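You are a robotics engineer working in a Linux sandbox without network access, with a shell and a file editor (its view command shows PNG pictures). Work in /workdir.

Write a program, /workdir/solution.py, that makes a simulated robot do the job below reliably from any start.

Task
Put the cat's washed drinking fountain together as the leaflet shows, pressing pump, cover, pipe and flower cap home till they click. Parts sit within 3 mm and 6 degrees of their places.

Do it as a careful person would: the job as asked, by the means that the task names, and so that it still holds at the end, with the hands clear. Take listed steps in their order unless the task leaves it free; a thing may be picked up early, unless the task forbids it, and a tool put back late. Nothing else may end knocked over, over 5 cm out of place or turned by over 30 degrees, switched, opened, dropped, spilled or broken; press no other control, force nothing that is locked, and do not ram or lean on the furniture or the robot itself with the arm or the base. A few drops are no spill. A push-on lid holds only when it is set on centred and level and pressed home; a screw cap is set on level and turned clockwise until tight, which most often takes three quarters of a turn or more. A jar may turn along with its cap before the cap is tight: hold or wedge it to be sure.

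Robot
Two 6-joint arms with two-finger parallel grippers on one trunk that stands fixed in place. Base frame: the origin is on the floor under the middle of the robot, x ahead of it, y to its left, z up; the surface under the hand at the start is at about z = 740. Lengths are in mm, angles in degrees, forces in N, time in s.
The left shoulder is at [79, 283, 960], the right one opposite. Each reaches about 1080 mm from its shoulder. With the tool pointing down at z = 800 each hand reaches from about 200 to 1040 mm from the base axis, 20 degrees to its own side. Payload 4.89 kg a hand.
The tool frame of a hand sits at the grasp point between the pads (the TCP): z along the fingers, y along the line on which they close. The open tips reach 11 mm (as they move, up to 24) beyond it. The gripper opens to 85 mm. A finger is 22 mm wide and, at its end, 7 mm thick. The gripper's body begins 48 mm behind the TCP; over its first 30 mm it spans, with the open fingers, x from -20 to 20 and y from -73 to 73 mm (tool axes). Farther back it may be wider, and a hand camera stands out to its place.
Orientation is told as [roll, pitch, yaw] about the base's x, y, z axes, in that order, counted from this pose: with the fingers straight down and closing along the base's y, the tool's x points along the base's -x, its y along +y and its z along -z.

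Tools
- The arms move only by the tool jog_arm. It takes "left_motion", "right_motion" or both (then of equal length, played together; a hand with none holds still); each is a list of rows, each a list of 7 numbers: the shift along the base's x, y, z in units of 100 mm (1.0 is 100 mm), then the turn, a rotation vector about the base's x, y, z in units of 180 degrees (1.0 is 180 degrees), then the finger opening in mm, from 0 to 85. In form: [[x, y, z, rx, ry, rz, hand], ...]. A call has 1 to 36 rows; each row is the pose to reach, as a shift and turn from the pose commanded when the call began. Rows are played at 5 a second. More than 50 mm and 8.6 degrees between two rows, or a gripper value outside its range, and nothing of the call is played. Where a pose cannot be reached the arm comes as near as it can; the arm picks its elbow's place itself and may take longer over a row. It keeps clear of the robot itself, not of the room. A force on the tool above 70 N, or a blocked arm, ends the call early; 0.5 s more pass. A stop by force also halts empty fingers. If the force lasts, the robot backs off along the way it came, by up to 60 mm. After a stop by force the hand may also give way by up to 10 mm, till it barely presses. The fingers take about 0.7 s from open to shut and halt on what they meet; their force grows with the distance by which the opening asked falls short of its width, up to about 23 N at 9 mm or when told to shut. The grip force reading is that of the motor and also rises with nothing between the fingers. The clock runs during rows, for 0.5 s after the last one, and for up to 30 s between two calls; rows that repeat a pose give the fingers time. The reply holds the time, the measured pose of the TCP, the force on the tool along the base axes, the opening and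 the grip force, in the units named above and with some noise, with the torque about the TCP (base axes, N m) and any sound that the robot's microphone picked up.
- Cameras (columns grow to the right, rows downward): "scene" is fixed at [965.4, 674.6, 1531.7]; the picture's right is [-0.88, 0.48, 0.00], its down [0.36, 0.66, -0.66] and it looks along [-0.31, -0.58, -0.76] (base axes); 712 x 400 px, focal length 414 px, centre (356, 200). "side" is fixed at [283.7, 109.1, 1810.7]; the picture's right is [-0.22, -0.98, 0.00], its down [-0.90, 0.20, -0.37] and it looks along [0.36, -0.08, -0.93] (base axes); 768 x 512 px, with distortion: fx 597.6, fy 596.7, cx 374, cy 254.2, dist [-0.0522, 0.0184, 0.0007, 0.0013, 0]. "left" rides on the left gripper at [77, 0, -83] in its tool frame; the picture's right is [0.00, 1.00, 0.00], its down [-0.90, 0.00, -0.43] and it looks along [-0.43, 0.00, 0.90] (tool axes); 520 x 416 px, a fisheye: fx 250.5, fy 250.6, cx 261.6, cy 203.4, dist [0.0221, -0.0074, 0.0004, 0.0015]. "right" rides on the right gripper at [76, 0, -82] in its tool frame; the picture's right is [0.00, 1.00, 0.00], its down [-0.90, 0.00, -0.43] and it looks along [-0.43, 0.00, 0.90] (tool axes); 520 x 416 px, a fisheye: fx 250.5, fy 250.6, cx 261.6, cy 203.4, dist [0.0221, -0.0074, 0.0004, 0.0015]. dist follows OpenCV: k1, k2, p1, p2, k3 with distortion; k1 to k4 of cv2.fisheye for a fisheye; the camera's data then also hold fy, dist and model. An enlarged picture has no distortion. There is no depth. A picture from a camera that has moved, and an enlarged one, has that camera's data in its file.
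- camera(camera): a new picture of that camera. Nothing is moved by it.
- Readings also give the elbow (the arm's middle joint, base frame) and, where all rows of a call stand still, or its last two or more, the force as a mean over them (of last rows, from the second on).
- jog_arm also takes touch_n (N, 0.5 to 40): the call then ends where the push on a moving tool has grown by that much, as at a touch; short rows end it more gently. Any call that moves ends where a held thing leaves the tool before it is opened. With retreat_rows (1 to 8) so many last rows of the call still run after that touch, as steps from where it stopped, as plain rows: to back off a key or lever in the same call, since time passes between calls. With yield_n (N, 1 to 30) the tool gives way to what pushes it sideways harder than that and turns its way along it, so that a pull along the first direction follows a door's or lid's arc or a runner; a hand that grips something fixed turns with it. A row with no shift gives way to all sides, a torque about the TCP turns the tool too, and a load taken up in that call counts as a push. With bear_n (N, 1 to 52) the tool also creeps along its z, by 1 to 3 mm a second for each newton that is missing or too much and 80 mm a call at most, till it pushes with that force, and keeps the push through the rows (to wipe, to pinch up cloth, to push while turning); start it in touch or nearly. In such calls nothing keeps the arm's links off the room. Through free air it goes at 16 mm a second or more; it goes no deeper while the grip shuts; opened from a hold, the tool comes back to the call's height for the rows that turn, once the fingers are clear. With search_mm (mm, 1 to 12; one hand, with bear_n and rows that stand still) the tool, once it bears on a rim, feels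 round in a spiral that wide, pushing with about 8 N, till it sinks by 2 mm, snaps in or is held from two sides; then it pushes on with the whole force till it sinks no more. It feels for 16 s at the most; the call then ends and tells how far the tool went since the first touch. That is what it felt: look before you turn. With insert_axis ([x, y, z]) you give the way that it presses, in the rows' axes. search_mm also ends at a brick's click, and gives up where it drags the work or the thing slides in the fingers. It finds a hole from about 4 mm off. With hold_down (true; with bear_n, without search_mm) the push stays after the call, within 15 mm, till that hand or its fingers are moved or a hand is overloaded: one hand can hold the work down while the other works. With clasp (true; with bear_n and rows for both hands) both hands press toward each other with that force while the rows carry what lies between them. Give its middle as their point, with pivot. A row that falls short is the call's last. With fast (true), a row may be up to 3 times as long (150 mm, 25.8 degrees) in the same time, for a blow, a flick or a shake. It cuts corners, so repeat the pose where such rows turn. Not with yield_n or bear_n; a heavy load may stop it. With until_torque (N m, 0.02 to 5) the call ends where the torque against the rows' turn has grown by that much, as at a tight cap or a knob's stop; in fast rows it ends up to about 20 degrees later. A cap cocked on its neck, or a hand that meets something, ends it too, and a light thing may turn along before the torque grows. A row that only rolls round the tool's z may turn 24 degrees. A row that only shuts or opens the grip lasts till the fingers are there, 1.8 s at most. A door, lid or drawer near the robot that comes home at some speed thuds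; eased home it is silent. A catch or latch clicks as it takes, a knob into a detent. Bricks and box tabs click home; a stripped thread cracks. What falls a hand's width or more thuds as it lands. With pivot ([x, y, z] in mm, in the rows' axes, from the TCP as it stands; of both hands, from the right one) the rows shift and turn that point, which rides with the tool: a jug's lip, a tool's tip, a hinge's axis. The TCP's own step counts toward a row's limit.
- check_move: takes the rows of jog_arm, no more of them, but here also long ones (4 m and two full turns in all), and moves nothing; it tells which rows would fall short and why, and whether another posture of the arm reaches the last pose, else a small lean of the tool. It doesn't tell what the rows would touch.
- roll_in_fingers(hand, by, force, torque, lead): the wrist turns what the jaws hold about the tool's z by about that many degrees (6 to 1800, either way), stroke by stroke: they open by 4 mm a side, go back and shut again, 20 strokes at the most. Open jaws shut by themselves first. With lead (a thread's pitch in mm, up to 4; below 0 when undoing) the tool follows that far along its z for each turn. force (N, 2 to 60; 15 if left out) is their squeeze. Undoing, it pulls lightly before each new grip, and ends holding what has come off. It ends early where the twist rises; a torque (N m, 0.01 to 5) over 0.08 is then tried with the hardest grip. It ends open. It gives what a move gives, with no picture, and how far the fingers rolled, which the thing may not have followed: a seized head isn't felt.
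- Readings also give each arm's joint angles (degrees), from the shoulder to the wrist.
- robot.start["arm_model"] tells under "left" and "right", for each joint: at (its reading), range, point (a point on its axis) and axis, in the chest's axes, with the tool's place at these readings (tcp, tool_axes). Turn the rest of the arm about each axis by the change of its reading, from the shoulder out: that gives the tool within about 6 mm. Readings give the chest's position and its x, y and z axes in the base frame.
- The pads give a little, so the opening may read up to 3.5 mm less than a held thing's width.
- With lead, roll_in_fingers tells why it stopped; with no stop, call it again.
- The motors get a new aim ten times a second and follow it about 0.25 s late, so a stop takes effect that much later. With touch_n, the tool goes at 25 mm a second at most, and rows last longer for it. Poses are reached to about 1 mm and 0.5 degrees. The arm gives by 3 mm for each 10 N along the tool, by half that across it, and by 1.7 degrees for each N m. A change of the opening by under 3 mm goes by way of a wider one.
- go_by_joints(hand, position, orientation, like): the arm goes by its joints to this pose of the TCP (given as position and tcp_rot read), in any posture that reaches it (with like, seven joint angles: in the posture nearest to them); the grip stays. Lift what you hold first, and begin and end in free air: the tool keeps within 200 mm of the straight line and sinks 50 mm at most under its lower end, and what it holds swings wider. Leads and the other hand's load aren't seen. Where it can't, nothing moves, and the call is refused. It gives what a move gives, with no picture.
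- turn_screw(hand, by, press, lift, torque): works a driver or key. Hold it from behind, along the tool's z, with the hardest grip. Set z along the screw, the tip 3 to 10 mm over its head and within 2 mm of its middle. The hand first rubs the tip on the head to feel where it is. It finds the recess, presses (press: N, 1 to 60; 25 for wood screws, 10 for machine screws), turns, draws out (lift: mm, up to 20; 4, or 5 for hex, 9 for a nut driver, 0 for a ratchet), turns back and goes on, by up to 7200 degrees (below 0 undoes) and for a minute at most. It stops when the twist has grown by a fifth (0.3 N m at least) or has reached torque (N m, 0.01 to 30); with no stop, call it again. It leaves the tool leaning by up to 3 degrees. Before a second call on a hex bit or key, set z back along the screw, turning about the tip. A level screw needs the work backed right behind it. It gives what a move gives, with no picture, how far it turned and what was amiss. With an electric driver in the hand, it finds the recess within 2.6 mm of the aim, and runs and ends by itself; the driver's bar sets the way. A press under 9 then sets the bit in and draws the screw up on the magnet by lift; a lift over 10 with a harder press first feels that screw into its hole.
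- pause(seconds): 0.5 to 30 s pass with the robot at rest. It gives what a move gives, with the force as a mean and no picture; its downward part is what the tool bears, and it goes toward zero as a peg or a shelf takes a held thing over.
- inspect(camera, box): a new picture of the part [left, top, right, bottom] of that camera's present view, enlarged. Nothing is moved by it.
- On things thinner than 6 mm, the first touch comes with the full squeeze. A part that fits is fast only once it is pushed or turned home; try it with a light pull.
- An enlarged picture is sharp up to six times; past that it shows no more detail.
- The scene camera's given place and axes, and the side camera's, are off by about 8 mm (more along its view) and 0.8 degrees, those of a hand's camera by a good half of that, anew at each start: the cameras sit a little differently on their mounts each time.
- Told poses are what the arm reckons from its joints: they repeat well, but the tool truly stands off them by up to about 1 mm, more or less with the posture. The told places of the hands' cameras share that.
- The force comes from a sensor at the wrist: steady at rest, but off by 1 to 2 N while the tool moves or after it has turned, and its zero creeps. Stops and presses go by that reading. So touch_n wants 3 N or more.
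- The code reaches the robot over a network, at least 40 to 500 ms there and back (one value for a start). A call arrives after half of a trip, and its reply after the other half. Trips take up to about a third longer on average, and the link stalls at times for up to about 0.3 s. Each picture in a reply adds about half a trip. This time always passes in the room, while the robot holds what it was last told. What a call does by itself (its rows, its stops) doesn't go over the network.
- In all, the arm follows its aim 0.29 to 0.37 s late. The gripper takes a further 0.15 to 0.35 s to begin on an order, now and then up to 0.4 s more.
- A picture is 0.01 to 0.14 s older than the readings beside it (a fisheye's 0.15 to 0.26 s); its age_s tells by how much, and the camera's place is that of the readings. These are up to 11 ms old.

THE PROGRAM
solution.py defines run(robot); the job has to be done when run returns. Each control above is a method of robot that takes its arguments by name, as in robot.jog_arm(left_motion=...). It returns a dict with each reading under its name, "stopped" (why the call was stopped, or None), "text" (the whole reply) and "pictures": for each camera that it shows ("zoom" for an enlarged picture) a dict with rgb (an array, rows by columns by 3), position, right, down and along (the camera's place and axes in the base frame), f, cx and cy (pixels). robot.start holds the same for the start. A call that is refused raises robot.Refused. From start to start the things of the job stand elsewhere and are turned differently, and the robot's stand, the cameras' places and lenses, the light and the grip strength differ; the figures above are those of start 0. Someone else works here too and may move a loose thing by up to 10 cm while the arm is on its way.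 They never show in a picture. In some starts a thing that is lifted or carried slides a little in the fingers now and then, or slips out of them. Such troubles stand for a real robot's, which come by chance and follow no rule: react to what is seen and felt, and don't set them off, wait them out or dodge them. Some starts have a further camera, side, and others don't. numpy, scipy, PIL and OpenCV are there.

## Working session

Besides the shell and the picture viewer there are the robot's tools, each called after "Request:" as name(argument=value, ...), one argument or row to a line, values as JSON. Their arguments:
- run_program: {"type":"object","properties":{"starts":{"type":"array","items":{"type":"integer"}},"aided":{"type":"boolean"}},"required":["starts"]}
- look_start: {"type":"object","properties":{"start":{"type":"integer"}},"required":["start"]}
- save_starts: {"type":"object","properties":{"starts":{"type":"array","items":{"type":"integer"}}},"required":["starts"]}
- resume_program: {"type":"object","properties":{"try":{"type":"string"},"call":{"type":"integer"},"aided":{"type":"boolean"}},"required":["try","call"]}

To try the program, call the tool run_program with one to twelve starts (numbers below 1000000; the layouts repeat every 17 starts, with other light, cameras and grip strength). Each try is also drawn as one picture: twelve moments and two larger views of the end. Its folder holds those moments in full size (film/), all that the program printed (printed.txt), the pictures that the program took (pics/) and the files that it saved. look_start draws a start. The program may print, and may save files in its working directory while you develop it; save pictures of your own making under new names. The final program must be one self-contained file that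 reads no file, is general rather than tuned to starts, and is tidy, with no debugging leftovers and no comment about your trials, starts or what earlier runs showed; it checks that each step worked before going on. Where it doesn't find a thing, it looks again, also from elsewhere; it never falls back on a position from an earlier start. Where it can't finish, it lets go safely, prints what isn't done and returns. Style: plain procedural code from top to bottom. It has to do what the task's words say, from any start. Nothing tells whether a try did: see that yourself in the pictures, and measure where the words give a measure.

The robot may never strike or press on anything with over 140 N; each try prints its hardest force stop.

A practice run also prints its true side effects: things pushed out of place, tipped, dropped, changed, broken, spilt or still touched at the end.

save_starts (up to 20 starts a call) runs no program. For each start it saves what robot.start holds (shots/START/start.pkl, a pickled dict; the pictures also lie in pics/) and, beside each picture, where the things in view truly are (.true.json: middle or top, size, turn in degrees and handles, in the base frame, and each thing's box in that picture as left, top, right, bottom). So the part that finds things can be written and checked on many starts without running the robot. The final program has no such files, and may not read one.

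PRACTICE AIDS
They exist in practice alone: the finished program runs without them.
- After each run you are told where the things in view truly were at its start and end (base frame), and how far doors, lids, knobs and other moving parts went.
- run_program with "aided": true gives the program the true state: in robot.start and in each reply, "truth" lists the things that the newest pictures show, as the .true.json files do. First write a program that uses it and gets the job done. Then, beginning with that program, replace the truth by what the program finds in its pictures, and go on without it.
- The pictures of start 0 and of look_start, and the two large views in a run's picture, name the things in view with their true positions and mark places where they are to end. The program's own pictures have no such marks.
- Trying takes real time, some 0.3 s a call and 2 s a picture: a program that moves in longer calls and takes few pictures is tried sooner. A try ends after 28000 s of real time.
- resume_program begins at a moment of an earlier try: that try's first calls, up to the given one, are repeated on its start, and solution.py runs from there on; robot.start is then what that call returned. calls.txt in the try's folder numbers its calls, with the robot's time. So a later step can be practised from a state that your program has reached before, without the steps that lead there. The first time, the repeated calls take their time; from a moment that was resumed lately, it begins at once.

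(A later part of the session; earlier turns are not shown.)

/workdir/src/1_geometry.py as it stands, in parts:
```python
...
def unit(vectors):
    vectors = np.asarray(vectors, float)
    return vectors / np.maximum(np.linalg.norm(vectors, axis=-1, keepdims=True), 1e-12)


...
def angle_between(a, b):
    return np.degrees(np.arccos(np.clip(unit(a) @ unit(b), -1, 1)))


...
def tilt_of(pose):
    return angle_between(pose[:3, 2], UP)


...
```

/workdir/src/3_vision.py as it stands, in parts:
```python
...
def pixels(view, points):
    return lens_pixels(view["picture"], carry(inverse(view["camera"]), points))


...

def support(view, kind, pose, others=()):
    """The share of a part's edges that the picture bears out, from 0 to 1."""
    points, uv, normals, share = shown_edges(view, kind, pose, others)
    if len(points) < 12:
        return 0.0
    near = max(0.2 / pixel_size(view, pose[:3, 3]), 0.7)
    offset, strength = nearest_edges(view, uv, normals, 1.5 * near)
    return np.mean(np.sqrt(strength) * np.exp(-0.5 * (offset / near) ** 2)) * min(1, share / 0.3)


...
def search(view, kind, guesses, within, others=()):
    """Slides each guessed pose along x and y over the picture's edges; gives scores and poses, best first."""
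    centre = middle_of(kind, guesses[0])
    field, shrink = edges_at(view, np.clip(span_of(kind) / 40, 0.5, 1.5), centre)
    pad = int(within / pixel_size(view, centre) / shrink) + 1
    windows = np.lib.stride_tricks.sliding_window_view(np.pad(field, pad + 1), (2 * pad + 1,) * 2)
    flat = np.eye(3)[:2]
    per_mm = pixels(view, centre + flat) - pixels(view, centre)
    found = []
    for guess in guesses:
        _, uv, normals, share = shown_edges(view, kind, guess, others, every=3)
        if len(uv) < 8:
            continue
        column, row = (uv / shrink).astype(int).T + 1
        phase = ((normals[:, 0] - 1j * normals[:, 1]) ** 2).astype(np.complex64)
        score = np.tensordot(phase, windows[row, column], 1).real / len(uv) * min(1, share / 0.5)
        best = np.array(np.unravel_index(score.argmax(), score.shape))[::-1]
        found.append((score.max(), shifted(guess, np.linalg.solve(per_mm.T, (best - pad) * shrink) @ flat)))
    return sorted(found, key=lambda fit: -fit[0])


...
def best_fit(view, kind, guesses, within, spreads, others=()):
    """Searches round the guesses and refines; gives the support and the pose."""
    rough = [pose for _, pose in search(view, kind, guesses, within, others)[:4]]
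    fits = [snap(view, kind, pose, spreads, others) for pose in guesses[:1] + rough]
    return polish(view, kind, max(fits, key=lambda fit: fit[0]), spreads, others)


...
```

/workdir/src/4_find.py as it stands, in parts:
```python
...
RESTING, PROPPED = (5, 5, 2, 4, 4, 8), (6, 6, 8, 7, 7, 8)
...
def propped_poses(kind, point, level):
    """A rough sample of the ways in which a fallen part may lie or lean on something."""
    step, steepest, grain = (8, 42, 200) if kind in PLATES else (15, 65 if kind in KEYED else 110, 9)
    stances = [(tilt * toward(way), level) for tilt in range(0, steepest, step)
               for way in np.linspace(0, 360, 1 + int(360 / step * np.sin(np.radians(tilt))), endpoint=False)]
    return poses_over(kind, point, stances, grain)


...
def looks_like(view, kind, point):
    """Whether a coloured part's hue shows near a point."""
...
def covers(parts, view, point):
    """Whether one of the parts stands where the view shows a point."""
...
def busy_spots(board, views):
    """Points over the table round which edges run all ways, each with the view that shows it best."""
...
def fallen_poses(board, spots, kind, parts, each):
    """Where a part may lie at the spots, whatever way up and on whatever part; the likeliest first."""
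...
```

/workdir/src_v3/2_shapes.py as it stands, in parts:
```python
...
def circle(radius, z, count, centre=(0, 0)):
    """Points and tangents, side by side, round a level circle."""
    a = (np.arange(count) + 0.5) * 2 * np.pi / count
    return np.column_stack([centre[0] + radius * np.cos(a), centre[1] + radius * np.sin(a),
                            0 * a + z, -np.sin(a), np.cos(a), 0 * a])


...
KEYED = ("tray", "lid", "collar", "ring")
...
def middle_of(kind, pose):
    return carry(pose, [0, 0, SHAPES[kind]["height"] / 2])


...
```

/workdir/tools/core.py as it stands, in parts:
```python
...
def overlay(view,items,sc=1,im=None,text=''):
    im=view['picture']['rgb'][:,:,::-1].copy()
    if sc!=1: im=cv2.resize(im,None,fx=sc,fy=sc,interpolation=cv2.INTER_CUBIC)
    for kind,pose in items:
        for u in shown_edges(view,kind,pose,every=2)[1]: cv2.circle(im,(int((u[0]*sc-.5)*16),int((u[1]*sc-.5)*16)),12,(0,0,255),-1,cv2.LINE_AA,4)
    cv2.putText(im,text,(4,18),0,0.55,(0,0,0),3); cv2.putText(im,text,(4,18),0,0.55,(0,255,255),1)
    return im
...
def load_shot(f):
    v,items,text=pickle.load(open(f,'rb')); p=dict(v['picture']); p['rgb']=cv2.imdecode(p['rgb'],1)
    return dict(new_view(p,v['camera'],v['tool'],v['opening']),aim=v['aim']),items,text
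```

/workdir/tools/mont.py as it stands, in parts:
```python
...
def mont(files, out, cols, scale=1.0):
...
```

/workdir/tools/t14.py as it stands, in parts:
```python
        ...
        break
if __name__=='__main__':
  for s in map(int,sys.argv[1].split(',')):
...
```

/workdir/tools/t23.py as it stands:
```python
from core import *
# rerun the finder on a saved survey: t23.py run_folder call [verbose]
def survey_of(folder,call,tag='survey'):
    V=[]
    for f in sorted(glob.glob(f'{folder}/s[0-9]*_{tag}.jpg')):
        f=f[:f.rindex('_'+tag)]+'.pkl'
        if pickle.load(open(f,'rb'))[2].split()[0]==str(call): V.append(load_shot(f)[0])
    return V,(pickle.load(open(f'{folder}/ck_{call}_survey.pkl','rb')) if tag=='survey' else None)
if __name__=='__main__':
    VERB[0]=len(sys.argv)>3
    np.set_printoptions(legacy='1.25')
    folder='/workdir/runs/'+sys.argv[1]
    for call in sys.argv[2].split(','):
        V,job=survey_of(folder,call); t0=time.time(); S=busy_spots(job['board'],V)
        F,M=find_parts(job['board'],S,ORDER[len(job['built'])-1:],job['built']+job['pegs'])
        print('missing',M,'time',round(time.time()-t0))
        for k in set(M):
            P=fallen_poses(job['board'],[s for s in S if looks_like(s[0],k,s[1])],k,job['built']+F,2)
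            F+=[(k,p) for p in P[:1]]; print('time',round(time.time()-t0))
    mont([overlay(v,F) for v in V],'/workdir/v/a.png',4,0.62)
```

```bash
cd /workdir/runs; for d in 042_start* 041_start8; do echo "== $d"; grep -E "DROP|hunt|SETBACK" $d/log.txt | cut -c1-150 | head -24; done
```

```text
== 042_start0
[40 98s] hunt impeller [651. 183. 766.] 0.65 [651.19 182.36 765.5 ] 0
[52 118s] DROP motor carry [731. -55. 849.] None
[52 124s] SETBACK the left arm was stopped: the held thing left the tool
[75 184s] hunt motor [ 456. -400.  737.] 0.11 [ 459.21 -392.22  752.51] 101
[79 197s] hunt motor [ 424. -374.  761.] 0.12 [ 415.84 -372.33  753.59] 105
[83 210s] hunt motor [ 487. -473.  781.] 0.06 [ 483.87 -447.92  781.18] 104
[87 223s] hunt motor [ 527. -499.  726.] 0.05 [ 554.95 -530.66  739.06] 78
[87 223s] SETBACK the motor wasn't found
[110 276s] hunt motor [1000.   45.  739.] 0.1 [1018.1    21.95  741.18] 58
[114 288s] hunt motor [972.  27. 745.] 0.14 [959.45 -12.03 784.33] 106
[118 301s] hunt motor [835. 380. 789.] 0.12 [835.66 394.34 777.7 ] 112
[122 314s] hunt motor [683. 254. 774.] 0.06 [674.59 254.97 777.86] 104
[122 314s] SETBACK the motor wasn't found
[146 376s] hunt motor [997.  55. 751.] 0.15 [1018.03   27.61  746.21] 121
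[150 388s] hunt motor [929.  31. 784.] 0.14 [943.29  62.4  749.74] 106
[154 401s] hunt motor [893. 108. 778.] 0.11 [918.48 102.1  773.19] 69
[159 417s] hunt motor [931. -16. 740.] 0.11 [944.1  -12.9  752.01] 98
[159 417s] SETBACK the motor wasn't found
[183 482s] hunt motor [ 531. -503.  721.] 0.06 [ 530.89 -500.94  731.76] 94
[187 496s] hunt motor [ 309. -305.  797.] 0.1 [ 331.81 -300.42  791.  ] 86
[191 510s] hunt motor [ 452. -395.  736.] 0.09 [ 483.12 -390.73  728.03] 107
[195 523s] hunt motor [ 427. -376.  759.] 0.12 [ 415.08 -373.45  753.11] 104
[195 523s] SETBACK the motor wasn't found
[218 584s] hunt motor [1006.   52.  741.] 0.12 [983.92  40.69 788.82] 76
== 042_start1
[40 98s] SETBACK the motor isn't where it was
[64 164s] hunt motor [950. 339. 755.] 0.17 [951.7  339.62 756.81] 115
[69 180s] hunt motor [ 447. -476.  793.] 0.13 [ 462.58 -486.62  762.43] 106
[74 195s] hunt motor [984. 154. 802.] 0.12 [1003.35  152.17  770.42] 66
[79 211s] hunt motor [ 304. -315.  723.] 0.14 [ 306.99 -330.36  760.15] 105
[79 211s] SETBACK the motor wasn't found
[102 272s] hunt motor [990. 168. 800.] 0.07 [1001.3   172.16  775.49] 9
[107 287s] hunt motor [ 391. -211.  805.] 0.09 [ 387.84 -198.78  793.32] 112
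[111 301s] hunt motor [888. -51. 766.] 0.1 [881.51 -43.49 796.3 ] 112
[115 314s] hunt motor [ 838. -290.  787.] 0.18 [ 879.7  -276.71  760.37] 99
[115 314s] SETBACK the motor wasn't found
[138 374s] hunt motor [601. 156. 789.] 0.08 [646.01 141.69 751.3 ] 110
[142 387s] hunt motor [986. 161. 800.] 0.07 [998.32 155.21 788.31] 23
[146 400s] hunt motor [961. 349. 759.] 0.27 [950.15 338.25 756.21] 0
[151 416s] hunt motor [812. -32. 764.] 0.13 [808.38 -15.94 773.41] 108
[151 416s] SETBACK the motor wasn't found
[174 480s] hunt motor [951. 339. 754.] 0.12 [949.89 338.11 761.27] 24
[178 494s] hunt motor [982. 152. 805.] 0.12 [1011.41  133.73  730.32] 73
[183 511s] hunt motor [ 447. -476.  794.] 0.11 [ 478.87 -480.92  729.68] 116
[187 525s] hunt motor [ 325. -354.  792.] 0.13 [ 353.06 -373.12  741.47] 99
[187 525s] SETBACK the motor wasn't found
[210 589s] hunt motor [991. 168. 798.] 0.08 [993.12 165.11 792.13] 115
[215 605s] hunt motor [ 391. -211.  805.] 0.08 [ 388.34 -198.81  790.49] 114
[219 619s] hunt motor [ 836. -288.  787.] 0.16 [ 879.11 -281.29  776.3 ] 95
== 042_start11
[94 178s] DROP impeller lift [724. 247. 795.] None
[94 182s] SETBACK the left arm was stopped: the held thing left the tool
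[195 332s] DROP sleeve carry [ 502. -257.  795.] None
[195 337s] SETBACK the left arm was stopped: the held thing left the tool
[269 452s] DROP pipe carry [694. -20. 839.] None
[269 458s] SETBACK the right arm was stopped: the held thing left the tool
[423 679s] DROP pod carry [752. -64. 895.] None
[423 686s] SETBACK the left arm was stopped: the held thing left the tool
[447 730s] hunt pod [761.  12. 819.] 0.44 [761.3   12.74 817.75] 10
[488 798s] DROP pod lift [608. 179. 803.] None
[488 802s] SETBACK the left arm was stopped: the held thing left the tool
[578 930s] DROP lid lift [ 576. -167.  795.] None
[578 934s] SETBACK the right arm was stopped: the held thing left the tool
[660 1044s] DROP collar carry [790.  52. 892.] None
[660 1050s] SETBACK the left arm was stopped: the held thing left the tool
== 042_start12
[122 208s] DROP cover carry [ 737. -221.  850.] None
[122 214s] SETBACK the right arm was stopped: the held thing left the tool
[145 261s] hunt cover [738.  87. 805.] 0.05 [737.46  80.2  809.5 ] 21
[149 274s] hunt cover [931. 117. 801.] 0.07 [957.25 127.61 774.17] 27
[153 286s] hunt cover [955. 127. 767.] 0.09 [955.79 127.38 764.67] 12
[158 301s] hunt cover [ 421. -315.  838.] 0.09 [ 438.36 -302.48  768.57] 58
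[158 301s] SETBACK the cover wasn't found
[181 344s] hunt cover [953. 133. 779.] 0.12 [955.93 129.94 766.  ] 30
[186 359s] hunt cover [ 349. -363.  806.] 0.05 [ 335.89 -375.08  800.26] 14
[190 371s] hunt cover [ 676. -165.  750.] 0.1 [ 710.47 -159.41  803.03] 106
[195 385s] hunt cover [ 450. -491.  766.] 0.12 [ 450.4  -490.77  769.95] 108
[195 385s] SETBACK the cover wasn't found
[218 435s] hunt cover [935. 125. 804.] 0.08 [956.89 109.68 757.46] 90
[223 450s] hunt cover [ 701. -229.  810.] 0.07 [ 717.89 -226.95  790.76] 20
[228 464s] hunt cover [ 341. -371.  801.] 0.07 [ 342.11 -368.63  793.02] 33
[233 479s] hunt cover [747.  93. 804.] 0.13 [743.11  92.9  775.16] 22
[233 479s] SETBACK the cover wasn't found
[257 542s] hunt cover [930. 117. 801.] 0.09 [960.19 129.04 768.  ] 17
[262 558s] hunt cover [ 332. -378.  814.] 0.09 [ 335.96 -370.2   778.49] 25
[267 572s] hunt cover [738.  84. 809.] 0.06 [736.72  82.44 794.08] 43
[272 586s] hunt cover [ 422. -314.  838.] 0.1 [ 438.1  -302.14  768.74] 57
[272 586s] SETBACK the cover wasn't found
[295 637s] hunt cover [946. 136. 796.] 0.08 [949.04 131.81 784.26] 10
[300 651s] hunt cover [ 349. -363.  806.] 0.07 [ 338.13 -376.53  798.42] 18
== 042_start13
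[80 170s] DROP impeller carry [ 738. -161.  850.] None
[80 176s] SETBACK the left arm was stopped: the held thing left the tool
[103 232s] hunt impeller [696. -85. 734.] 0.1 [683.47 -85.53 794.96] 107
[107 245s] hunt impeller [ 668. -149.  747.] 0.34 [ 681.67 -135.16  770.38] 0
[107 245s] SETBACK the impeller wasn't found
[131 304s] hunt impeller [ 682. -136.  769.] 0.49 [ 681.42 -135.07  771.2 ] 0
[449 871s] DROP pod carry [892. -26. 795.] None
[449 877s] SETBACK the left arm was stopped: the held thing left the tool
[588 1131s] SETBACK the collar isn't in its place
[637 1217s] DROP ring carry [ 751. -161.  893.] None
[637 1225s] SETBACK the right arm was stopped: the held thing left the tool
[661 1282s] hunt ring [ 796. -219.  851.] 0.13 [ 835.37 -270.08  781.44] 71
[665 1296s] hunt ring [ 778. -217.  873.] 0.11 [ 805.07 -224.66  739.65] 75
[669 1310s] hunt ring [ 811. -273.  790.] 0.13 [ 841.7  -279.63  752.87] 75
[673 1324s] hunt ring [ 824. -286.  765.] 0.13 [ 840.17 -278.53  761.91] 77
[673 1324s] SETBACK the ring wasn't found
[697 1386s] hunt ring [ 478. -550.  785.] 0.06 [ 504.38 -540.59  728.12] 39
[701 1399s] hunt ring [ 792. -211.  828.] 0.11 [ 759.74 -237.88  827.04] 73
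[705 1413s] hunt ring [ 765. -187.  880.] 0.09 [ 770.42 -229.48  827.66] 74
[709 1427s] hunt ring [ 757. -246.  823.] 0.14 [ 731.23 -211.98  825.05] 40
[709 1427s] SETBACK the ring wasn't found
[733 1482s] hunt ring [ 890. -143.  751.] 0.17 [ 905.17 -207.89  715.24] 68
[737 1496s] hunt ring [ 712. -217.  839.] 0.34 [ 709.7  -214.91  843.44] 19
[741 1510s] hunt ring [ 779. -219.  835.] 0.08 [ 773.74 -256.59  899.15] 67
== 042_start15
[41 100s] hunt cover [637. -88. 786.] 0.15 [645.76 -86.84 767.22] 14
[45 113s] hunt cover [502. -17. 767.] 0.39 [501.12 -17.07 765.56] 2
[48 124s] SETBACK the right arm fell short of its pose
[72 187s] hunt cover [ 412. -461.  756.] 0.1 [ 405.97 -423.36  761.33] 79
[77 201s] hunt cover [822. 298. 804.] 0.09 [844.95 293.02 734.19] 90
[82 216s] hunt cover [ 350. -162.  810.] 0.13 [ 349.17 -144.3   833.35] 98
[86 229s] hunt cover [ 247. -248.  807.] 0.13 [ 224.15 -252.26  814.48] 86
[98 248s] DROP motor carry [692.  29. 839.] None
[98 253s] SETBACK the right arm was stopped: the held thing left the tool
[128 313s] SETBACK the left arm was stopped: stopped in row 11 (left hand): the held thing left the tool; the commanded pose is now the measured one
[151 373s] hunt motor [ 250. -236.  807.] 0.1 [ 250.04 -235.52  784.39] 110
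[155 385s] hunt motor [394. -77. 792.] 0.11 [408.22 -27.03 786.31] 111
[159 398s] hunt motor [856. -29. 774.] 0.13 [830.11 -50.17 738.22] 100
[164 414s] hunt motor [829. 310. 789.] 0.11 [840.98 327.45 767.27] 41
[164 414s] SETBACK the motor wasn't found
[187 476s] hunt motor [ 419. -432.  735.] 0.12 [ 397.4  -398.04  758.05] 106
[191 489s] hunt motor [ 440. -493.  776.] 0.08 [ 442.67 -493.06  723.58] 79
[196 504s] hunt motor [829. 307. 798.] 0.11 [861.54 303.27 781.75] 108
[201 518s] hunt motor [ 248. -238.  785.] 0.13 [ 249.21 -235.86  779.48] 127
[201 518s] SETBACK the motor wasn't found
[224 578s] hunt motor [840. 318. 791.] 0.1 [844.8  327.78 768.77] 113
[229 593s] hunt motor [749.  32. 775.] 0.11 [747.81  31.02 776.73] 97
[234 609s] hunt motor [872. -18. 767.] 0.17 [845.79 -10.48 761.63] 106
[238 622s] hunt motor [661. -19. 814.] 0.13 [661.43 -20.15 817.71] 91
== 042_start16
[46 95s] DROP motor lift [753. 177. 803.] thud
[46 100s] SETBACK the left arm was stopped: the held thing left the tool
[69 160s] hunt motor [ 516. -562.  754.] 0.08 [ 521.96 -573.88  719.33] 78
[73 173s] hunt motor [ 484. -495.  729.] 0.1 [ 513.03 -487.08  740.3 ] 120
[77 185s] hunt motor [887. -11. 782.] 0.15 [884.06  -9.65 791.31] 106
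[82 201s] hunt motor [966.   7. 771.] 0.11 [969.05   2.25 761.73] 91
[82 201s] SETBACK the motor wasn't found
[105 259s] hunt motor [ 907. -259.  744.] 0.16 [ 877.08 -283.12  793.49] 99
[109 271s] hunt motor [ 357. -277.  809.] 0.07 [ 346.92 -275.42  782.45] 117
[114 285s] hunt motor [889. 380. 788.] 0.09 [919.75 397.2  787.74] 83
[119 299s] hunt motor [814.  51. 805.] 0.14 [815.51  45.32 738.11] 45
[119 299s] SETBACK the motor wasn't found
[142 351s] hunt motor [ 347. -284.  807.] 0.12 [ 346.23 -277.16  777.95] 119
[147 365s] hunt motor [809.  40. 796.] 0.11 [814.04  23.64 783.21] 114
[152 380s] hunt motor [ 726. -162.  746.] 0.21 [ 724.48 -162.41  751.32] 123
[157 396s] hunt motor [988. 132. 780.] 0.11 [992.38 133.91 768.57] 75
[157 396s] SETBACK the motor wasn't found
[180 454s] hunt motor [ 478. -488.  723.] 0.1 [ 459.41 -497.13  755.81] 72
[184 468s] hunt motor [ 521. -566.  750.] 0.09 [ 526.21 -573.96  724.47] 81
[189 482s] hunt motor [808.  31. 801.] 0.12 [811.61  24.99 784.18] 111
[193 497s] hunt motor [967.   7. 770.] 0.11 [969.76   2.62 759.86] 91
[193 497s] SETBACK the motor wasn't found
[216 559s] hunt motor [ 357. -277.  809.] 0.11 [ 346.17 -274.66  787.94] 114
[221 575s] hunt motor [991. 144. 803.] 0.1 [996.18 128.14 776.9 ] 99
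== 042_start2
[80 139s] DROP impeller carry [811. 169. 793.] None
[80 143s] SETBACK the left arm was stopped: the held thing left the tool
[151 251s] DROP cover carry [579. -58. 839.] None
[151 256s] SETBACK the left arm was stopped: the held thing left the tool
[255 406s] DROP pipe carry [ 579. -151.  838.] None
[255 410s] SETBACK the right arm was stopped: the held thing left the tool
[474 723s] DROP pod lift [988. 187. 794.] None
[474 727s] SETBACK the left arm was stopped: the held thing left the tool
[538 819s] DROP lid carry [ 612. -213.  896.] None
[538 823s] SETBACK the left arm was stopped: the held thing left the tool
[623 940s] DROP collar carry [746. -80. 892.] None
[623 946s] SETBACK the left arm was stopped: the held thing left the tool
[725 1079s] DROP cap line [ 685. -125.  886.] None
[725 1083s] SETBACK the right arm was stopped: the held thing left the tool
[749 1115s] hunt cap [ 685. -125.  881.] 0.78 [ 685.27 -124.63  880.05] 1
[749 1115s] SETBACK there is no way to grip the ring
[768 1139s] SETBACK there is no way to grip the ring
[787 1164s] SETBACK there is no way to grip the ring
[806 1188s] SETBACK there is no way to grip the ring
[825 1212s] SETBACK there is no way to grip the ring
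[844 1235s] SETBACK there is no way to grip the ring
[863 1260s] SETBACK there is no way to grip the ring
[882 1283s] SETBACK there is no way to grip the ring
[901 1306s] SETBACK there is no way to grip the ring
== 042_start5
[119 201s] DROP cover carry [ 646. -141.  838.] None
[119 207s] SETBACK the left arm was stopped: the held thing left the tool
[182 308s] DROP sleeve lift [634.  18. 795.] None
[182 312s] SETBACK the right arm was stopped: the held thing left the tool
[380 608s] SETBACK the right arm was stopped: stopped in row 9 (right hand): the held thing left the tool; the commanded pose is now the measured one
[636 1006s] DROP cap carry [ 723. -172.  895.] None
[636 1012s] SETBACK the right arm was stopped: the held thing left the tool
[660 1046s] hunt cap [ 659. -178.  832.] 0.14 [ 658.3  -178.53  834.17] 0
[660 1046s] SETBACK the cap wasn't found
[684 1082s] hunt cap [ 658. -179.  833.] 0.43 [ 657.89 -178.28  834.39] 1
== 041_start8
[244 395s] SETBACK the tray isn't where it was
[389 631s] SETBACK the left arm was stopped: stopped in row 8 (left hand): the held thing left the tool; the commanded pose is now the measured one
[408 652s] SETBACK the pod wasn't found
[427 676s] SETBACK the pod wasn't found
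[446 700s] SETBACK the pod wasn't found
[465 725s] SETBACK the pod wasn't found
[484 750s] SETBACK the pod wasn't found
[503 774s] SETBACK the pod wasn't found
[522 802s] SETBACK the pod wasn't found
[541 825s] SETBACK the pod wasn't found
[560 850s] SETBACK the pod wasn't found
[579 876s] SETBACK the pod wasn't found
```

```bash
cd /workdir/tools; cat > t24.py <<'EOF'
from core import *
np.set_printoptions(legacy='1.25')
def hunts(folder,call):
    out=[]
    for f in sorted(glob.glob(f'/workdir/runs/{folder}/s[0-9]*_hunt.jpg')):
        f=f[:f.rindex('_hunt')]+'.pkl'
        if pickle.load(open(f,'rb'))[2].split()[0]==str(call): out.append(load_shot(f))
    return out
if __name__=='__main__':
  ims=[]
  for folder,call in [('042_start15',45),('042_start5',660),('042_start13',107),('042_start13',737),('042_start11',447),('042_start1',146)]:
    H=hunts(folder,call); kind,pose=H[0][1][0]; V=[h[0] for h in H]
    print(folder,call,kind,[round(support(v,kind,pose),2) for v in V])
    S=[best_fit(v,kind,[pose],6,PROPPED) for v in V]
    for v,(s,p) in zip(V,S): print('   single',round(s,2),middle_of(kind,p),round(tilt_of(p),1))
    # ray distance
    a=[v['camera'][:3,3] for v in V]; d=[unit(middle_of(kind,p)-x) for x,(s,p) in zip(a,S)]
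    n=unit(np.cross(*d)); print('   ray gap',round((a[1]-a[0])@n,2),'angle',round(angle_between(*d)))
    ims+=[overlay(v,[(kind,pose)]) for v in V]
  mont(ims,'/workdir/v/a.png',4,0.62)
EOF
python t24.py
```

```text
042_start15 45 cover [0.48, 0.39]
   single 0.63 [500.68 -17.27 766.14] 0.2
   single 0.57 [501.26 -17.15 765.99] 0.2
   ray gap 0.56 angle 33
042_start5 660 cap [0.14, 0.82]
   single 0.76 [ 657.27 -178.7   832.98] 0.2
   single 0.82 [ 658.31 -178.39  833.69] 0.4
   ray gap 1.13 angle 32
042_start13 107 impeller [0.65, 0.34]
   single 0.69 [ 681.56 -135.3   769.72] 0.4
   single 0.63 [ 681.96 -134.56  769.46] 0.4
   ray gap 0.49 angle 34
042_start13 737 ring [0.33, 0.65]
   single 0.62 [ 709.5  -215.99  839.6 ] 18.8
   single 0.7 [ 709.73 -215.3   844.68] 19.2
   ray gap 0.64 angle 32
042_start11 447 pod [0.44, 0.57]
   single 0.63 [761.03  13.12 818.8 ] 10.7
   single 0.69 [761.3   12.58 818.27] 10.6
   ray gap 0.42 angle 32
042_start1 146 motor [0.29, 0.27]
   single 0.28 [950.07 338.31 756.43] 0.1
   single 0.27 [950.22 338.32 755.98] 0.2
   ray gap 0.07 angle 34
```

View /workdir/v/a.png

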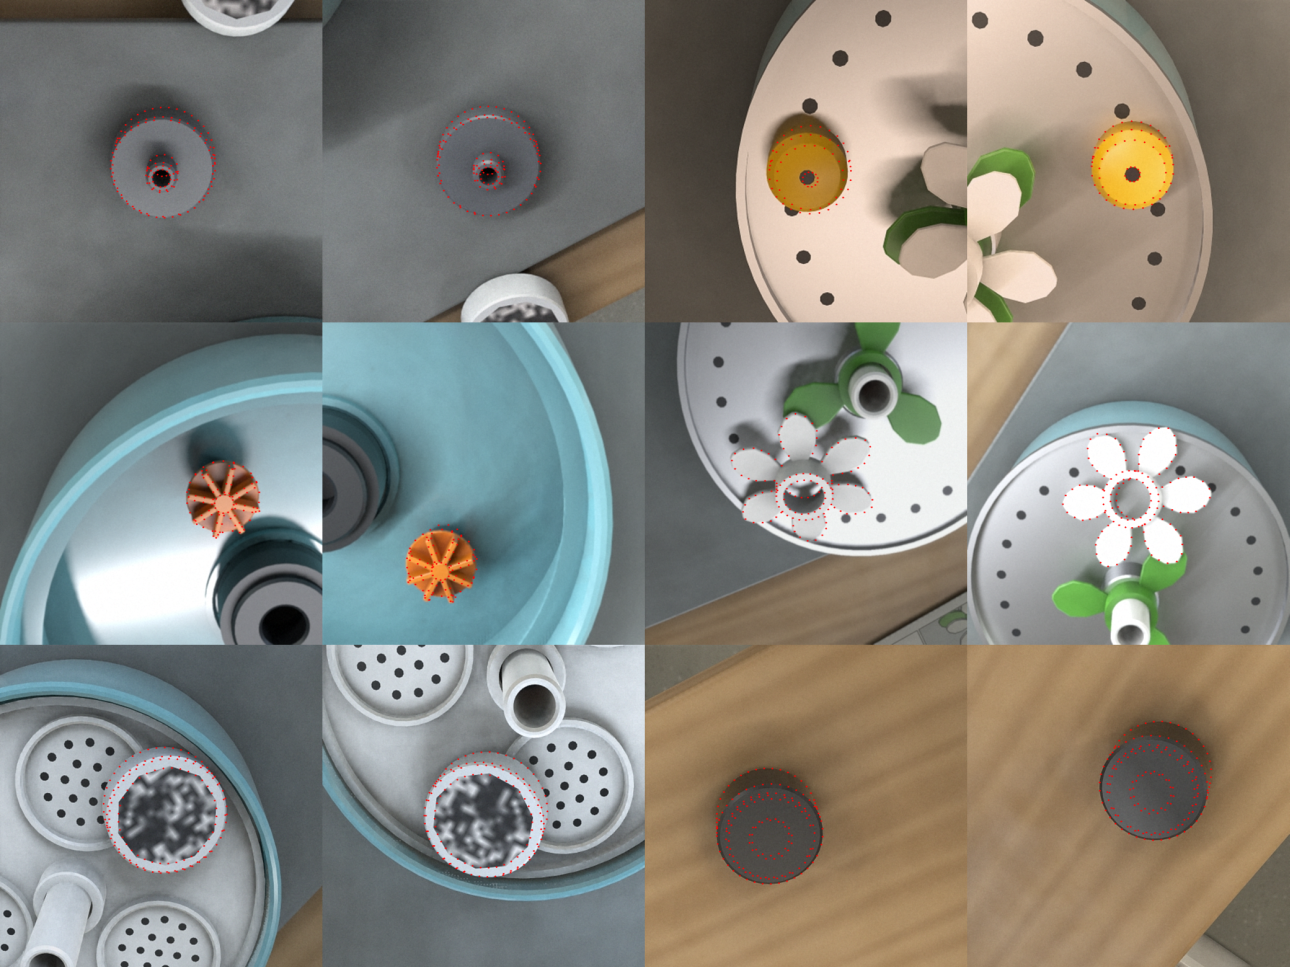

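```bash
cd /workdir/runs; for d in 042_start0 042_start1 042_start12 042_start13 042_start15 042_start11 042_start5 042_start2 041_start8; do echo "== $d"; ls $d | grep -E "ck_.*survey" | tr '\n' ' '; echo; grep -A3 -E "SETBACK.*(wasn't found|no way)" $d/log.txt | grep truth | cut -c1-170 | awk '!s[$4$5$6$7$8]++' | head -4; done; ls 042_start0 | grep -v -E "^s[0-9]|^ck_"; ls 042_start0/pics | head -5
```

```text
== 042_start0
ck_106_survey.pkl ck_141_survey.pkl ck_178_survey.pkl ck_214_survey.pkl ck_249_survey.pkl ck_285_survey.pkl ck_320_survey.pkl ck_355_survey.pkl ck_36_survey.pkl ck_391_survey.pkl ck_427_survey.pkl ck_462_survey.pkl ck_71_survey.pkl 
[87 223s]   truth carbon filter pod [677.0, 252.0, 755.0] [739.0, 770.0] tilt 20 yaw 39.0 bowl []
[87 223s]   truth leaf collar [916.0, 287.0, 756.0] [737.0, 775.0] tilt 18 yaw 65.0 bowl []
== 042_start1
ck_134_survey.pkl ck_170_survey.pkl ck_206_survey.pkl ck_242_survey.pkl ck_278_survey.pkl ck_316_survey.pkl ck_352_survey.pkl ck_36_survey.pkl ck_388_survey.pkl ck_424_survey.pkl ck_59_survey.pkl ck_98_survey.pkl 
[79 211s]   truth carbon filter pod [910.0, 214.0, 758.0] [739.0, 777.0] tilt 31 yaw -48.0 bowl []
[79 211s]   truth pump motor [950.0, 338.0, 753.0] [740.0, 766.0] tilt 180 yaw -63.0 bowl []
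== 042_start12
ck_141_survey.pkl ck_177_survey.pkl ck_214_survey.pkl ck_252_survey.pkl ck_291_survey.pkl ck_329_survey.pkl ck_367_survey.pkl ck_36_survey.pkl ck_403_survey.pkl ck_440_survey.pkl ck_478_survey.pkl ck_516_survey.pkl ck_552_survey.pkl 
[158 301s]   truth carbon filter pod [745.0, 95.0, 758.0] [735.0, 780.0] tilt 31 yaw 79.0 bowl [719.0, -231.0, 788.0]
[158 301s]   truth pump cover [728.0, -175.0, 772.0] [746.0, 798.0] tilt 142 yaw -114.0 bowl [719.0, -231.0, 788.0]
== 042_start13
ck_126_survey.pkl ck_36_survey.pkl ck_468_survey.pkl ck_656_survey.pkl ck_692_survey.pkl ck_728_survey.pkl ck_764_survey.pkl ck_800_survey.pkl ck_836_survey.pkl ck_872_survey.pkl ck_910_survey.pkl ck_946_survey.pkl ck_982_survey.pkl ck_99_survey.pkl 
[107 245s]   truth pump impeller [682.0, -134.0, 771.0] [758.0, 784.0] tilt 0 yaw -29.0 bowl [719.0, -161.0, 788.0]
[107 245s]   truth leaf collar [862.0, 279.0, 754.0] [730.0, 778.0] tilt 22 yaw 97.0 bowl [719.0, -161.0, 788.0]
[673 1324s]   truth petal ring [710.0, -215.0, 845.0] [823.0, 866.0] tilt 20 yaw -124.0 bowl [719.0, -161.0, 788.0]
[673 1324s]   truth flower cap [651.0, 78.0, 754.0] [739.0, 770.0] tilt 40 yaw -55.0 bowl [719.0, -161.0, 788.0]
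== 042_start15
ck_117_survey.pkl ck_147_survey.pkl ck_183_survey.pkl ck_220_survey.pkl ck_257_survey.pkl ck_294_survey.pkl ck_332_survey.pkl ck_369_survey.pkl ck_36_survey.pkl ck_407_survey.pkl ck_444_survey.pkl ck_481_survey.pkl ck_67_survey.pkl 
[164 414s]   truth carbon filter pod [471.0, 52.0, 754.0] [739.0, 768.0] tilt 18 yaw 131.0 bowl []
[164 414s]   truth pump motor [658.0, -55.0, 773.0] [757.0, 790.0] tilt 171 yaw 61.0 bowl []
== 042_start11
ck_113_survey.pkl ck_214_survey.pkl ck_288_survey.pkl ck_36_survey.pkl ck_442_survey.pkl ck_507_survey.pkl ck_597_survey.pkl ck_679_survey.pkl 
== 042_start5
ck_138_survey.pkl ck_201_survey.pkl ck_36_survey.pkl ck_399_survey.pkl ck_655_survey.pkl ck_679_survey.pkl 
[660 1046s]   truth flower cap [659.0, -179.0, 834.0] [826.0, 841.0] tilt 0 yaw -8.0 bowl [719.0, -161.0, 788.0]
== 042_start2
ck_170_survey.pkl ck_274_survey.pkl ck_36_survey.pkl ck_493_survey.pkl ck_557_survey.pkl ck_642_survey.pkl ck_744_survey.pkl ck_768_survey.pkl ck_787_survey.pkl ck_806_survey.pkl ck_825_survey.pkl ck_844_survey.pkl ck_863_survey.pkl ck_882_survey.pkl ck_901_survey.pkl ck_920_survey.pkl ck_939_survey.pkl ck_958_survey.pkl ck_99_survey.pkl 
[749 1115s]   truth flower cap [684.0, -125.0, 881.0] [873.0, 889.0] tilt 0 yaw -100.0 bowl [684.0, -125.0, 788.0]
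== 041_start8
ck_263_survey.pkl ck_36_survey.pkl ck_408_survey.pkl ck_427_survey.pkl ck_446_survey.pkl ck_465_survey.pkl ck_484_survey.pkl ck_503_survey.pkl ck_522_survey.pkl ck_541_survey.pkl ck_560_survey.pkl ck_579_survey.pkl 
[408 652s]   truth pump impeller [684.0, -126.0, 779.0] [766.0, 792.0] tilt 0 yaw 150.0 bowl [684.0, -125.0, 788.0]
[408 652s]   truth foam sleeve [684.0, -125.0, 777.0] [762.0, 792.0] tilt 0 yaw 19.0 bowl [684.0, -125.0, 788.0]
calls.txt
film
film.png
log.txt
pics
printed.txt
solution.py
000_left.json
000_left.png
000_right.json
000_right.png
000_scene.json
```

```bash
cd /workdir/tools; cat > t25.py <<'EOF'
from t23 import *
np.set_printoptions(legacy='1.25')
ims=[]
for folder,call,kind,c in [('042_start0',71,'motor',None),('042_start12',141,'cover',(728,-175,772)),('042_start15',147,'motor',(658,-55,773)),('042_start13',656,'ring',(710,-215,845)),('041_start8',408,'pod',None)]:
    V,job=survey_of('/workdir/runs/'+folder,call)
    b=job['built'][0][1][:3,3]; print(folder,len(V),b,[ (k,p[:3,3].round()) for k,p in job['pegs']])
    if c is None: c=b if kind!='pod' else job['pegs'][0][1][:3,3]
    S=busy_spots(job['board'],V)
    V2=sorted(V,key=lambda v:np.linalg.norm(v['aim'][:2]-np.array(c)[:2]))[:2]
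    for v in V2:
        im=overlay(v,[])
        for w,p in S:
            if w is v: cv2.circle(im,tuple(int(x) for x in pixels(v,p)),5,(0,0,255),2)
        ims.append(im)
    print(len(S),im.shape)
mont(ims,'/workdir/v/a.png',4,0.7)
EOF
python t25.py
```

```text
042_start0 12 [683.55 -55.   751.6 ] []
70 (520, 520, 3)
042_start12 12 [ 719.56 -231.61  752.42] []
64 (520, 520, 3)
042_start15 12 [648.11 -89.44 752.64] []
89 (520, 520, 3)
042_start13 12 [ 718.95 -161.55  751.67] [('peg', array([ 432., -225.,  752.]))]
53 (520, 520, 3)
041_start8 12 [ 684.05 -125.39  752.42] [('peg', array([ 397., -190.,  752.]))]
39 (520, 520, 3)
```

View /workdir/v/a.png

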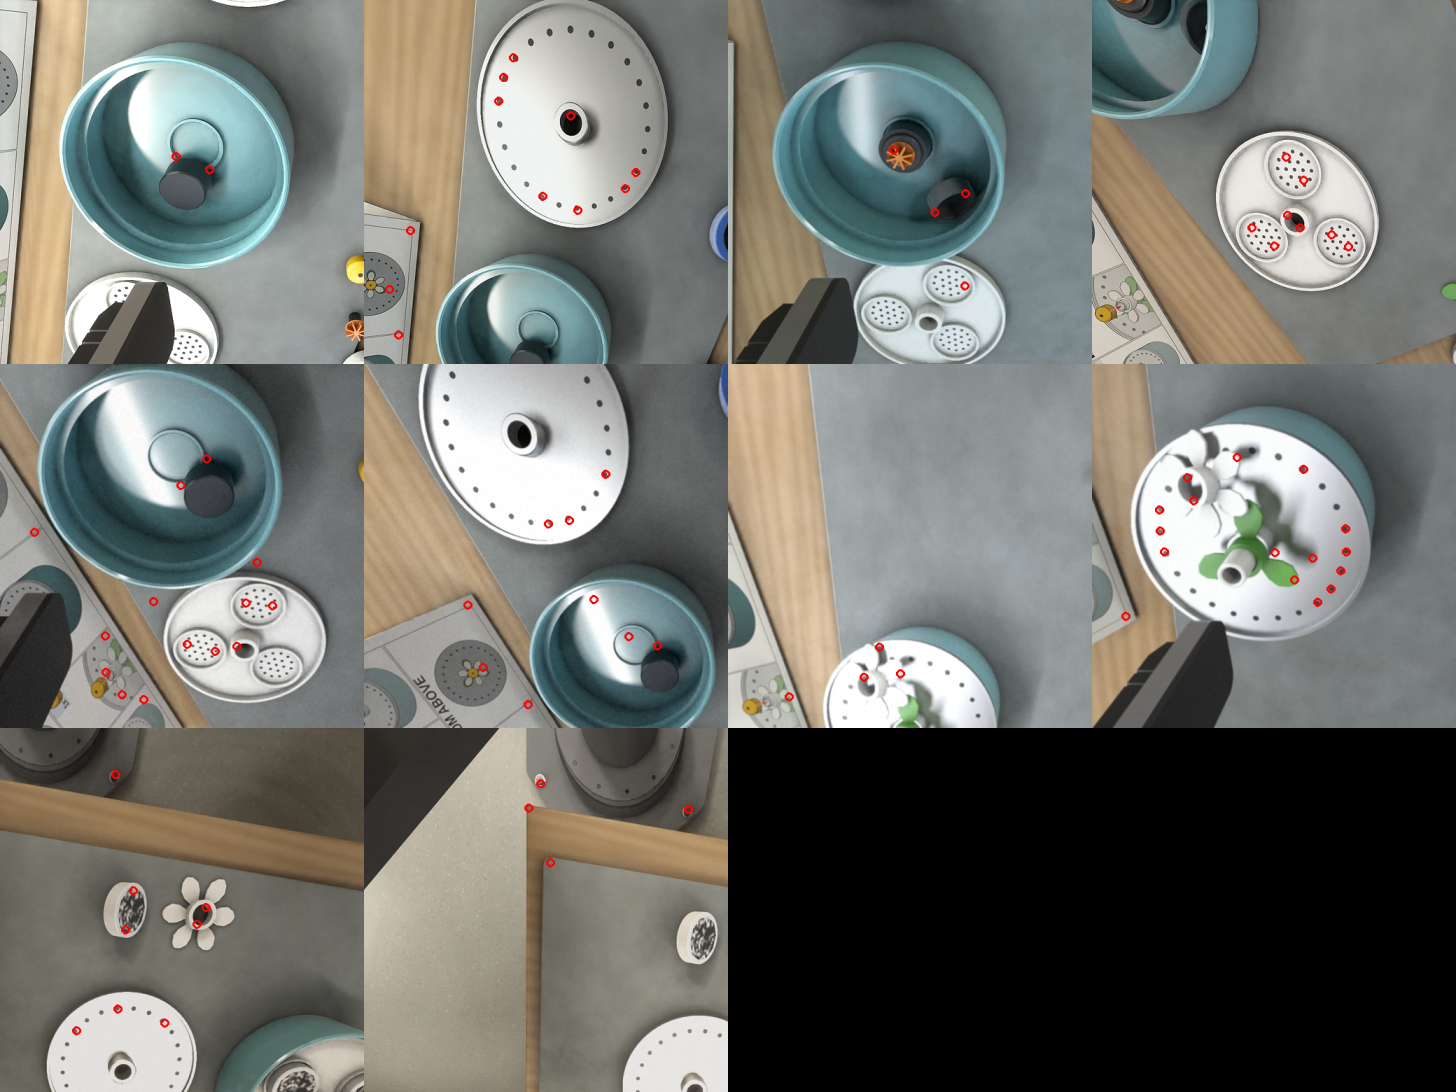

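```bash
cd /workdir; cp -r src src_v4
python - <<'EOF'
import re
p='/workdir/src/3_vision.py'; s=open(p).read()
s=s.replace('''def support(view, kind, pose, others=()):''','''def balanced(normals):
    """Normals as an edge field has them, weighted so that edges which all run one way count for half at most."""
    phase = (normals[:, 0] - 1j * normals[:, 1]) ** 2
    phase -= 0.9 * phase.mean()
    return (phase / abs(phase).sum()).astype(np.complex64)


def support(view, kind, pose, others=()):''')
s=s.replace('''    return np.mean(np.sqrt(strength) * np.exp(-0.5 * (offset / near) ** 2)) * min(1, share / 0.3)''','''    return abs(balanced(normals)) @ (np.sqrt(strength) * np.exp(-0.5 * (offset / near) ** 2)) * min(1, share / 0.3)''')
s=s.replace('''        phase = ((normals[:, 0] - 1j * normals[:, 1]) ** 2).astype(np.complex64)
        score = np.tensordot(phase, windows[row, column], 1).real / len(uv) * min(1, share / 0.5)''','''        score = np.tensordot(balanced(normals), windows[row, column], 1).real * min(1, share / 0.5)''')
open(p,'w').write(s)
p='/workdir/src/4_find.py'; s=open(p).read()
s=s.replace('''(15, 65 if kind in KEYED else 110, 9)''','''(15, 65 if kind in KEYED else 181, 9)''')
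open(p,'w').write(s)
EOF
cd tools; cat > t26.py <<'EOF'
from core import *
# support of the saved fits under the present code against the score in the tag
import collections
R=collections.defaultdict(list)
for folder in ['041_start3','041_start9','041_start14','042_start5','042_start11']:
    for f in sorted(glob.glob(f'/workdir/runs/{folder}/s[0-9]*.pkl')):
        v,items,text=pickle.load(open(f,'rb')); w=text.split()
        if w[1] not in ('loose','held','bowl'): continue
        v,items,text=load_shot(f)
        R[w[1],items[0][0]].append((float(w[-1]),support(v,*items[0])))
for k in sorted(R):
    a=np.array(R[k]); print(k,len(a),'old min/mean',a[:,0].min(),a[:,0].mean().round(2),'new',a[:,1].min().round(2),a[:,1].mean().round(2))
EOF
python t26.py
```

```text
('bowl', 'bowl') 40 old min/mean 0.52 0.61 new 0.52 0.61
('held', 'cap') 11 old min/mean 0.79 0.83 new 0.78 0.83
('held', 'collar') 12 old min/mean 0.66 0.74 new 0.66 0.74
('held', 'cover') 11 old min/mean 0.73 0.81 new 0.73 0.81
('held', 'impeller') 10 old min/mean 0.7 0.73 new 0.7 0.74
('held', 'lid') 10 old min/mean 0.63 0.67 new 0.63 0.67
('held', 'motor') 12 old min/mean 0.76 0.79 new 0.76 0.79
('held', 'pipe') 11 old min/mean 0.53 0.6 new 0.52 0.59
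('held', 'pod') 34 old min/mean 0.47 0.7 new 0.48 0.69
('held', 'ring') 10 old min/mean 0.64 0.69 new 0.64 0.69
('held', 'sleeve') 12 old min/mean 0.75 0.8 new 0.74 0.8
('held', 'tray') 10 old min/mean 0.54 0.7 new 0.54 0.7
('loose', 'cap') 12 old min/mean 0.8 0.86 new 0.8 0.86
('loose', 'collar') 14 old min/mean 0.73 0.79 new 0.73 0.79
('loose', 'cover') 12 old min/mean 0.65 0.73 new 0.65 0.73
('loose', 'impeller') 12 old min/mean 0.7 0.74 new 0.71 0.74
('loose', 'lid') 12 old min/mean 0.64 0.76 new 0.64 0.77
('loose', 'motor') 10 old min/mean 0.73 0.79 new 0.73 0.79
('loose', 'pipe') 12 old min/mean 0.64 0.71 new 0.61 0.69
('loose', 'pod') 40 old min/mean 0.53 0.69 new 0.53 0.69
('loose', 'ring') 10 old min/mean 0.77 0.85 new 0.77 0.85
('loose', 'sleeve') 14 old min/mean 0.77 0.82 new 0.77 0.82
('loose', 'tray') 10 old min/mean 0.7 0.76 new 0.69 0.76
```

```bash
cd /workdir/tools; cat > t27.py <<'EOF'
from t23 import *
np.set_printoptions(legacy='1.25')
CASES=[('042_start0',(71,106,141),'motor',(700,-48,773)),('042_start1',(59,98,134),'motor',(950,338,753)),('042_start12',(141,177,214),'cover',(728,-175,772)),('042_start15',(147,183,220),'motor',(658,-55,773)),
 ('042_start13',(656,692,728),'ring',(710,-215,845)),('042_start13',(99,126),'impeller',(682,-134,771)),('042_start11',(442,),'pod',(761,13,818)),('042_start5',(655,679),'cap',(659,-179,834)),('041_start8',(408,427,446),'pod',(397,-190,770))]
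OUT=[]
def note(*a):
    if a[0]=='cand': OUT.append(a)
import core; core.note=note
for i in map(int,sys.argv[1].split(',')):
    folder,calls,kind,c=CASES[i]
    for call in calls:
        V,job=survey_of('/workdir/runs/'+folder,call); t0=time.time(); S=busy_spots(job['board'],V)
        parts=job['built']+job['loose']
        S=[(v,p) for v,p in S if looks_like(v,kind,p) and not covers([q for q in parts if q[0]==kind],v,p)]
        P=fallen_poses(job['board'],S,kind,parts,2)
        print(folder,call,kind,len(S),f'{time.time()-t0:.0f}s',' | '.join(f"{s:.2f} t{t} "+('*%.0f'%np.linalg.norm(np.array([x,y,z])-c) if np.hypot(x-c[0],y-c[1])<30 else f'{x:.0f},{y:.0f}') for s,x,y,z,t in OUT[-1][3]),flush=True)
EOF
(OMP_NUM_THREADS=1 python t27.py 0,1,2,7,6 > /tmp/a.txt 2>&1 &) ; OMP_NUM_THREADS=1 python t27.py 3,4,5,8; sleep 20; cat /tmp/a.txt
```

```text
042_start15 147 motor 89 20s 0.57 t151 841,320 | 0.57 t151 841,320 | 0.56 t178 250,-236 | 0.56 t178 250,-236 | 0.55 t160 473,35 | 0.54 t158 473,35
042_start15 183 motor 88 23s 0.59 t160 246,-246 | 0.58 t159 246,-246 | 0.58 t152 471,40 | 0.57 t152 472,39 | 0.56 t179 822,299 | 0.52 t146 816,19
042_start15 220 motor 74 20s 0.56 t167 839,318 | 0.55 t175 837,316 | 0.55 t175 259,-228 | 0.54 t175 259,-228 | 0.53 t148 764,63 | 0.52 t154 643,-87
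042_start13 656 ring 53 18s 0.46 t19 *5 | 0.46 t19 *4 | 0.46 t19 *4 | 0.46 t19 *4 | 0.45 t55 665,81 | 0.41 t56 650,66
042_start13 692 ring 48 17s 0.59 t19 *7 | 0.59 t19 *7 | 0.59 t19 *8 | 0.57 t19 *7 | 0.33 t62 900,379 | 0.32 t61 900,379
042_start13 728 ring 40 15s 0.58 t19 *7 | 0.58 t19 *7 | 0.43 t61 721,-161 | 0.43 t61 721,-161 | 0.41 t61 721,-161 | 0.39 t61 723,-161
042_start13 99 impeller 1 3s 0.42 t5 *11 | 0.29 t21 *8
042_start13 126 impeller 1 3s 0.54 t1 *3 | 0.53 t1 *3
041_start8 408 pod 36 12s 0.59 t120 *10 | 0.48 t134 *16 | 0.42 t155 *16 | 0.41 t154 *8 | 0.34 t124 554,-410 | 0.34 t105 252,-254
041_start8 427 pod 46 14s 0.72 t138 *11 | 0.72 t138 *11 | 0.61 t92 *10 | 0.53 t105 573,211 | 0.52 t110 572,206 | 0.49 t170 702,-157
041_start8 446 pod 59 18s 0.69 t139 *12 | 0.69 t139 *12 | 0.67 t42 *12 | 0.60 t179 697,-82 | 0.60 t75 *11 | 0.59 t179 697,-82
042_start0 71 motor 70 15s 0.54 t163 683,239 | 0.54 t149 878,108 | 0.53 t161 682,239 | 0.53 t173 318,-178 | 0.53 t153 878,109 | 0.52 t168 683,237
042_start0 106 motor 53 16s 0.65 t169 *16 | 0.63 t169 *16 | 0.57 t172 328,-159 | 0.54 t171 835,378 | 0.54 t171 835,378 | 0.51 t134 672,240
042_start0 141 motor 72 18s 0.53 t161 322,-165 | 0.52 t157 827,368 | 0.51 t173 687,248 | 0.50 t159 324,-163 | 0.50 t165 834,379 | 0.49 t171 686,249
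042_start1 59 motor 78 20s 0.74 t179 *2 | 0.55 t153 876,-39 | 0.55 t151 874,-39 | 0.55 t180 975,150 | 0.54 t180 975,150 | 0.53 t179 375,-231
042_start1 98 motor 83 23s 0.60 t174 985,169 | 0.55 t156 715,-155 | 0.55 t156 712,-153 | 0.55 t164 711,-152 | 0.55 t157 715,-156 | 0.54 t157 717,-159
042_start1 134 motor 74 21s 0.70 t179 *2 | 0.59 t157 711,-160 | 0.58 t162 707,-159 | 0.58 t162 707,-159 | 0.58 t157 711,-160 | 0.54 t171 381,-219
042_start12 141 cover 64 19s 0.55 t180 932,117 | 0.55 t165 336,-374 | 0.55 t165 336,-374 | 0.54 t150 743,81 | 0.54 t150 743,80 | 0.54 t179 333,-378
042_start12 177 cover 50 17s 0.56 t175 949,135 | 0.54 t158 946,137 | 0.53 t150 756,98 | 0.52 t150 756,98 | 0.49 t172 351,-362 | 0.48 t175 351,-362
042_start12 214 cover 60 18s 0.59 t179 339,-368 | 0.51 t150 748,90 | 0.50 t150 748,90 | 0.50 t150 748,90 | 0.47 t3 935,126 | 0.45 t4 937,127
042_start5 655 cap 3 3s 0.72 t1 *2 | 0.72 t1 *2 | 0.72 t1 *2 | 0.68 t2 *2 | 0.68 t2 *2 | 0.61 t178 *6
042_start5 679 cap 2 3s 0.74 t0 *1 | 0.74 t0 *1 | 0.74 t0 *1 | 0.74 t0 *1
```

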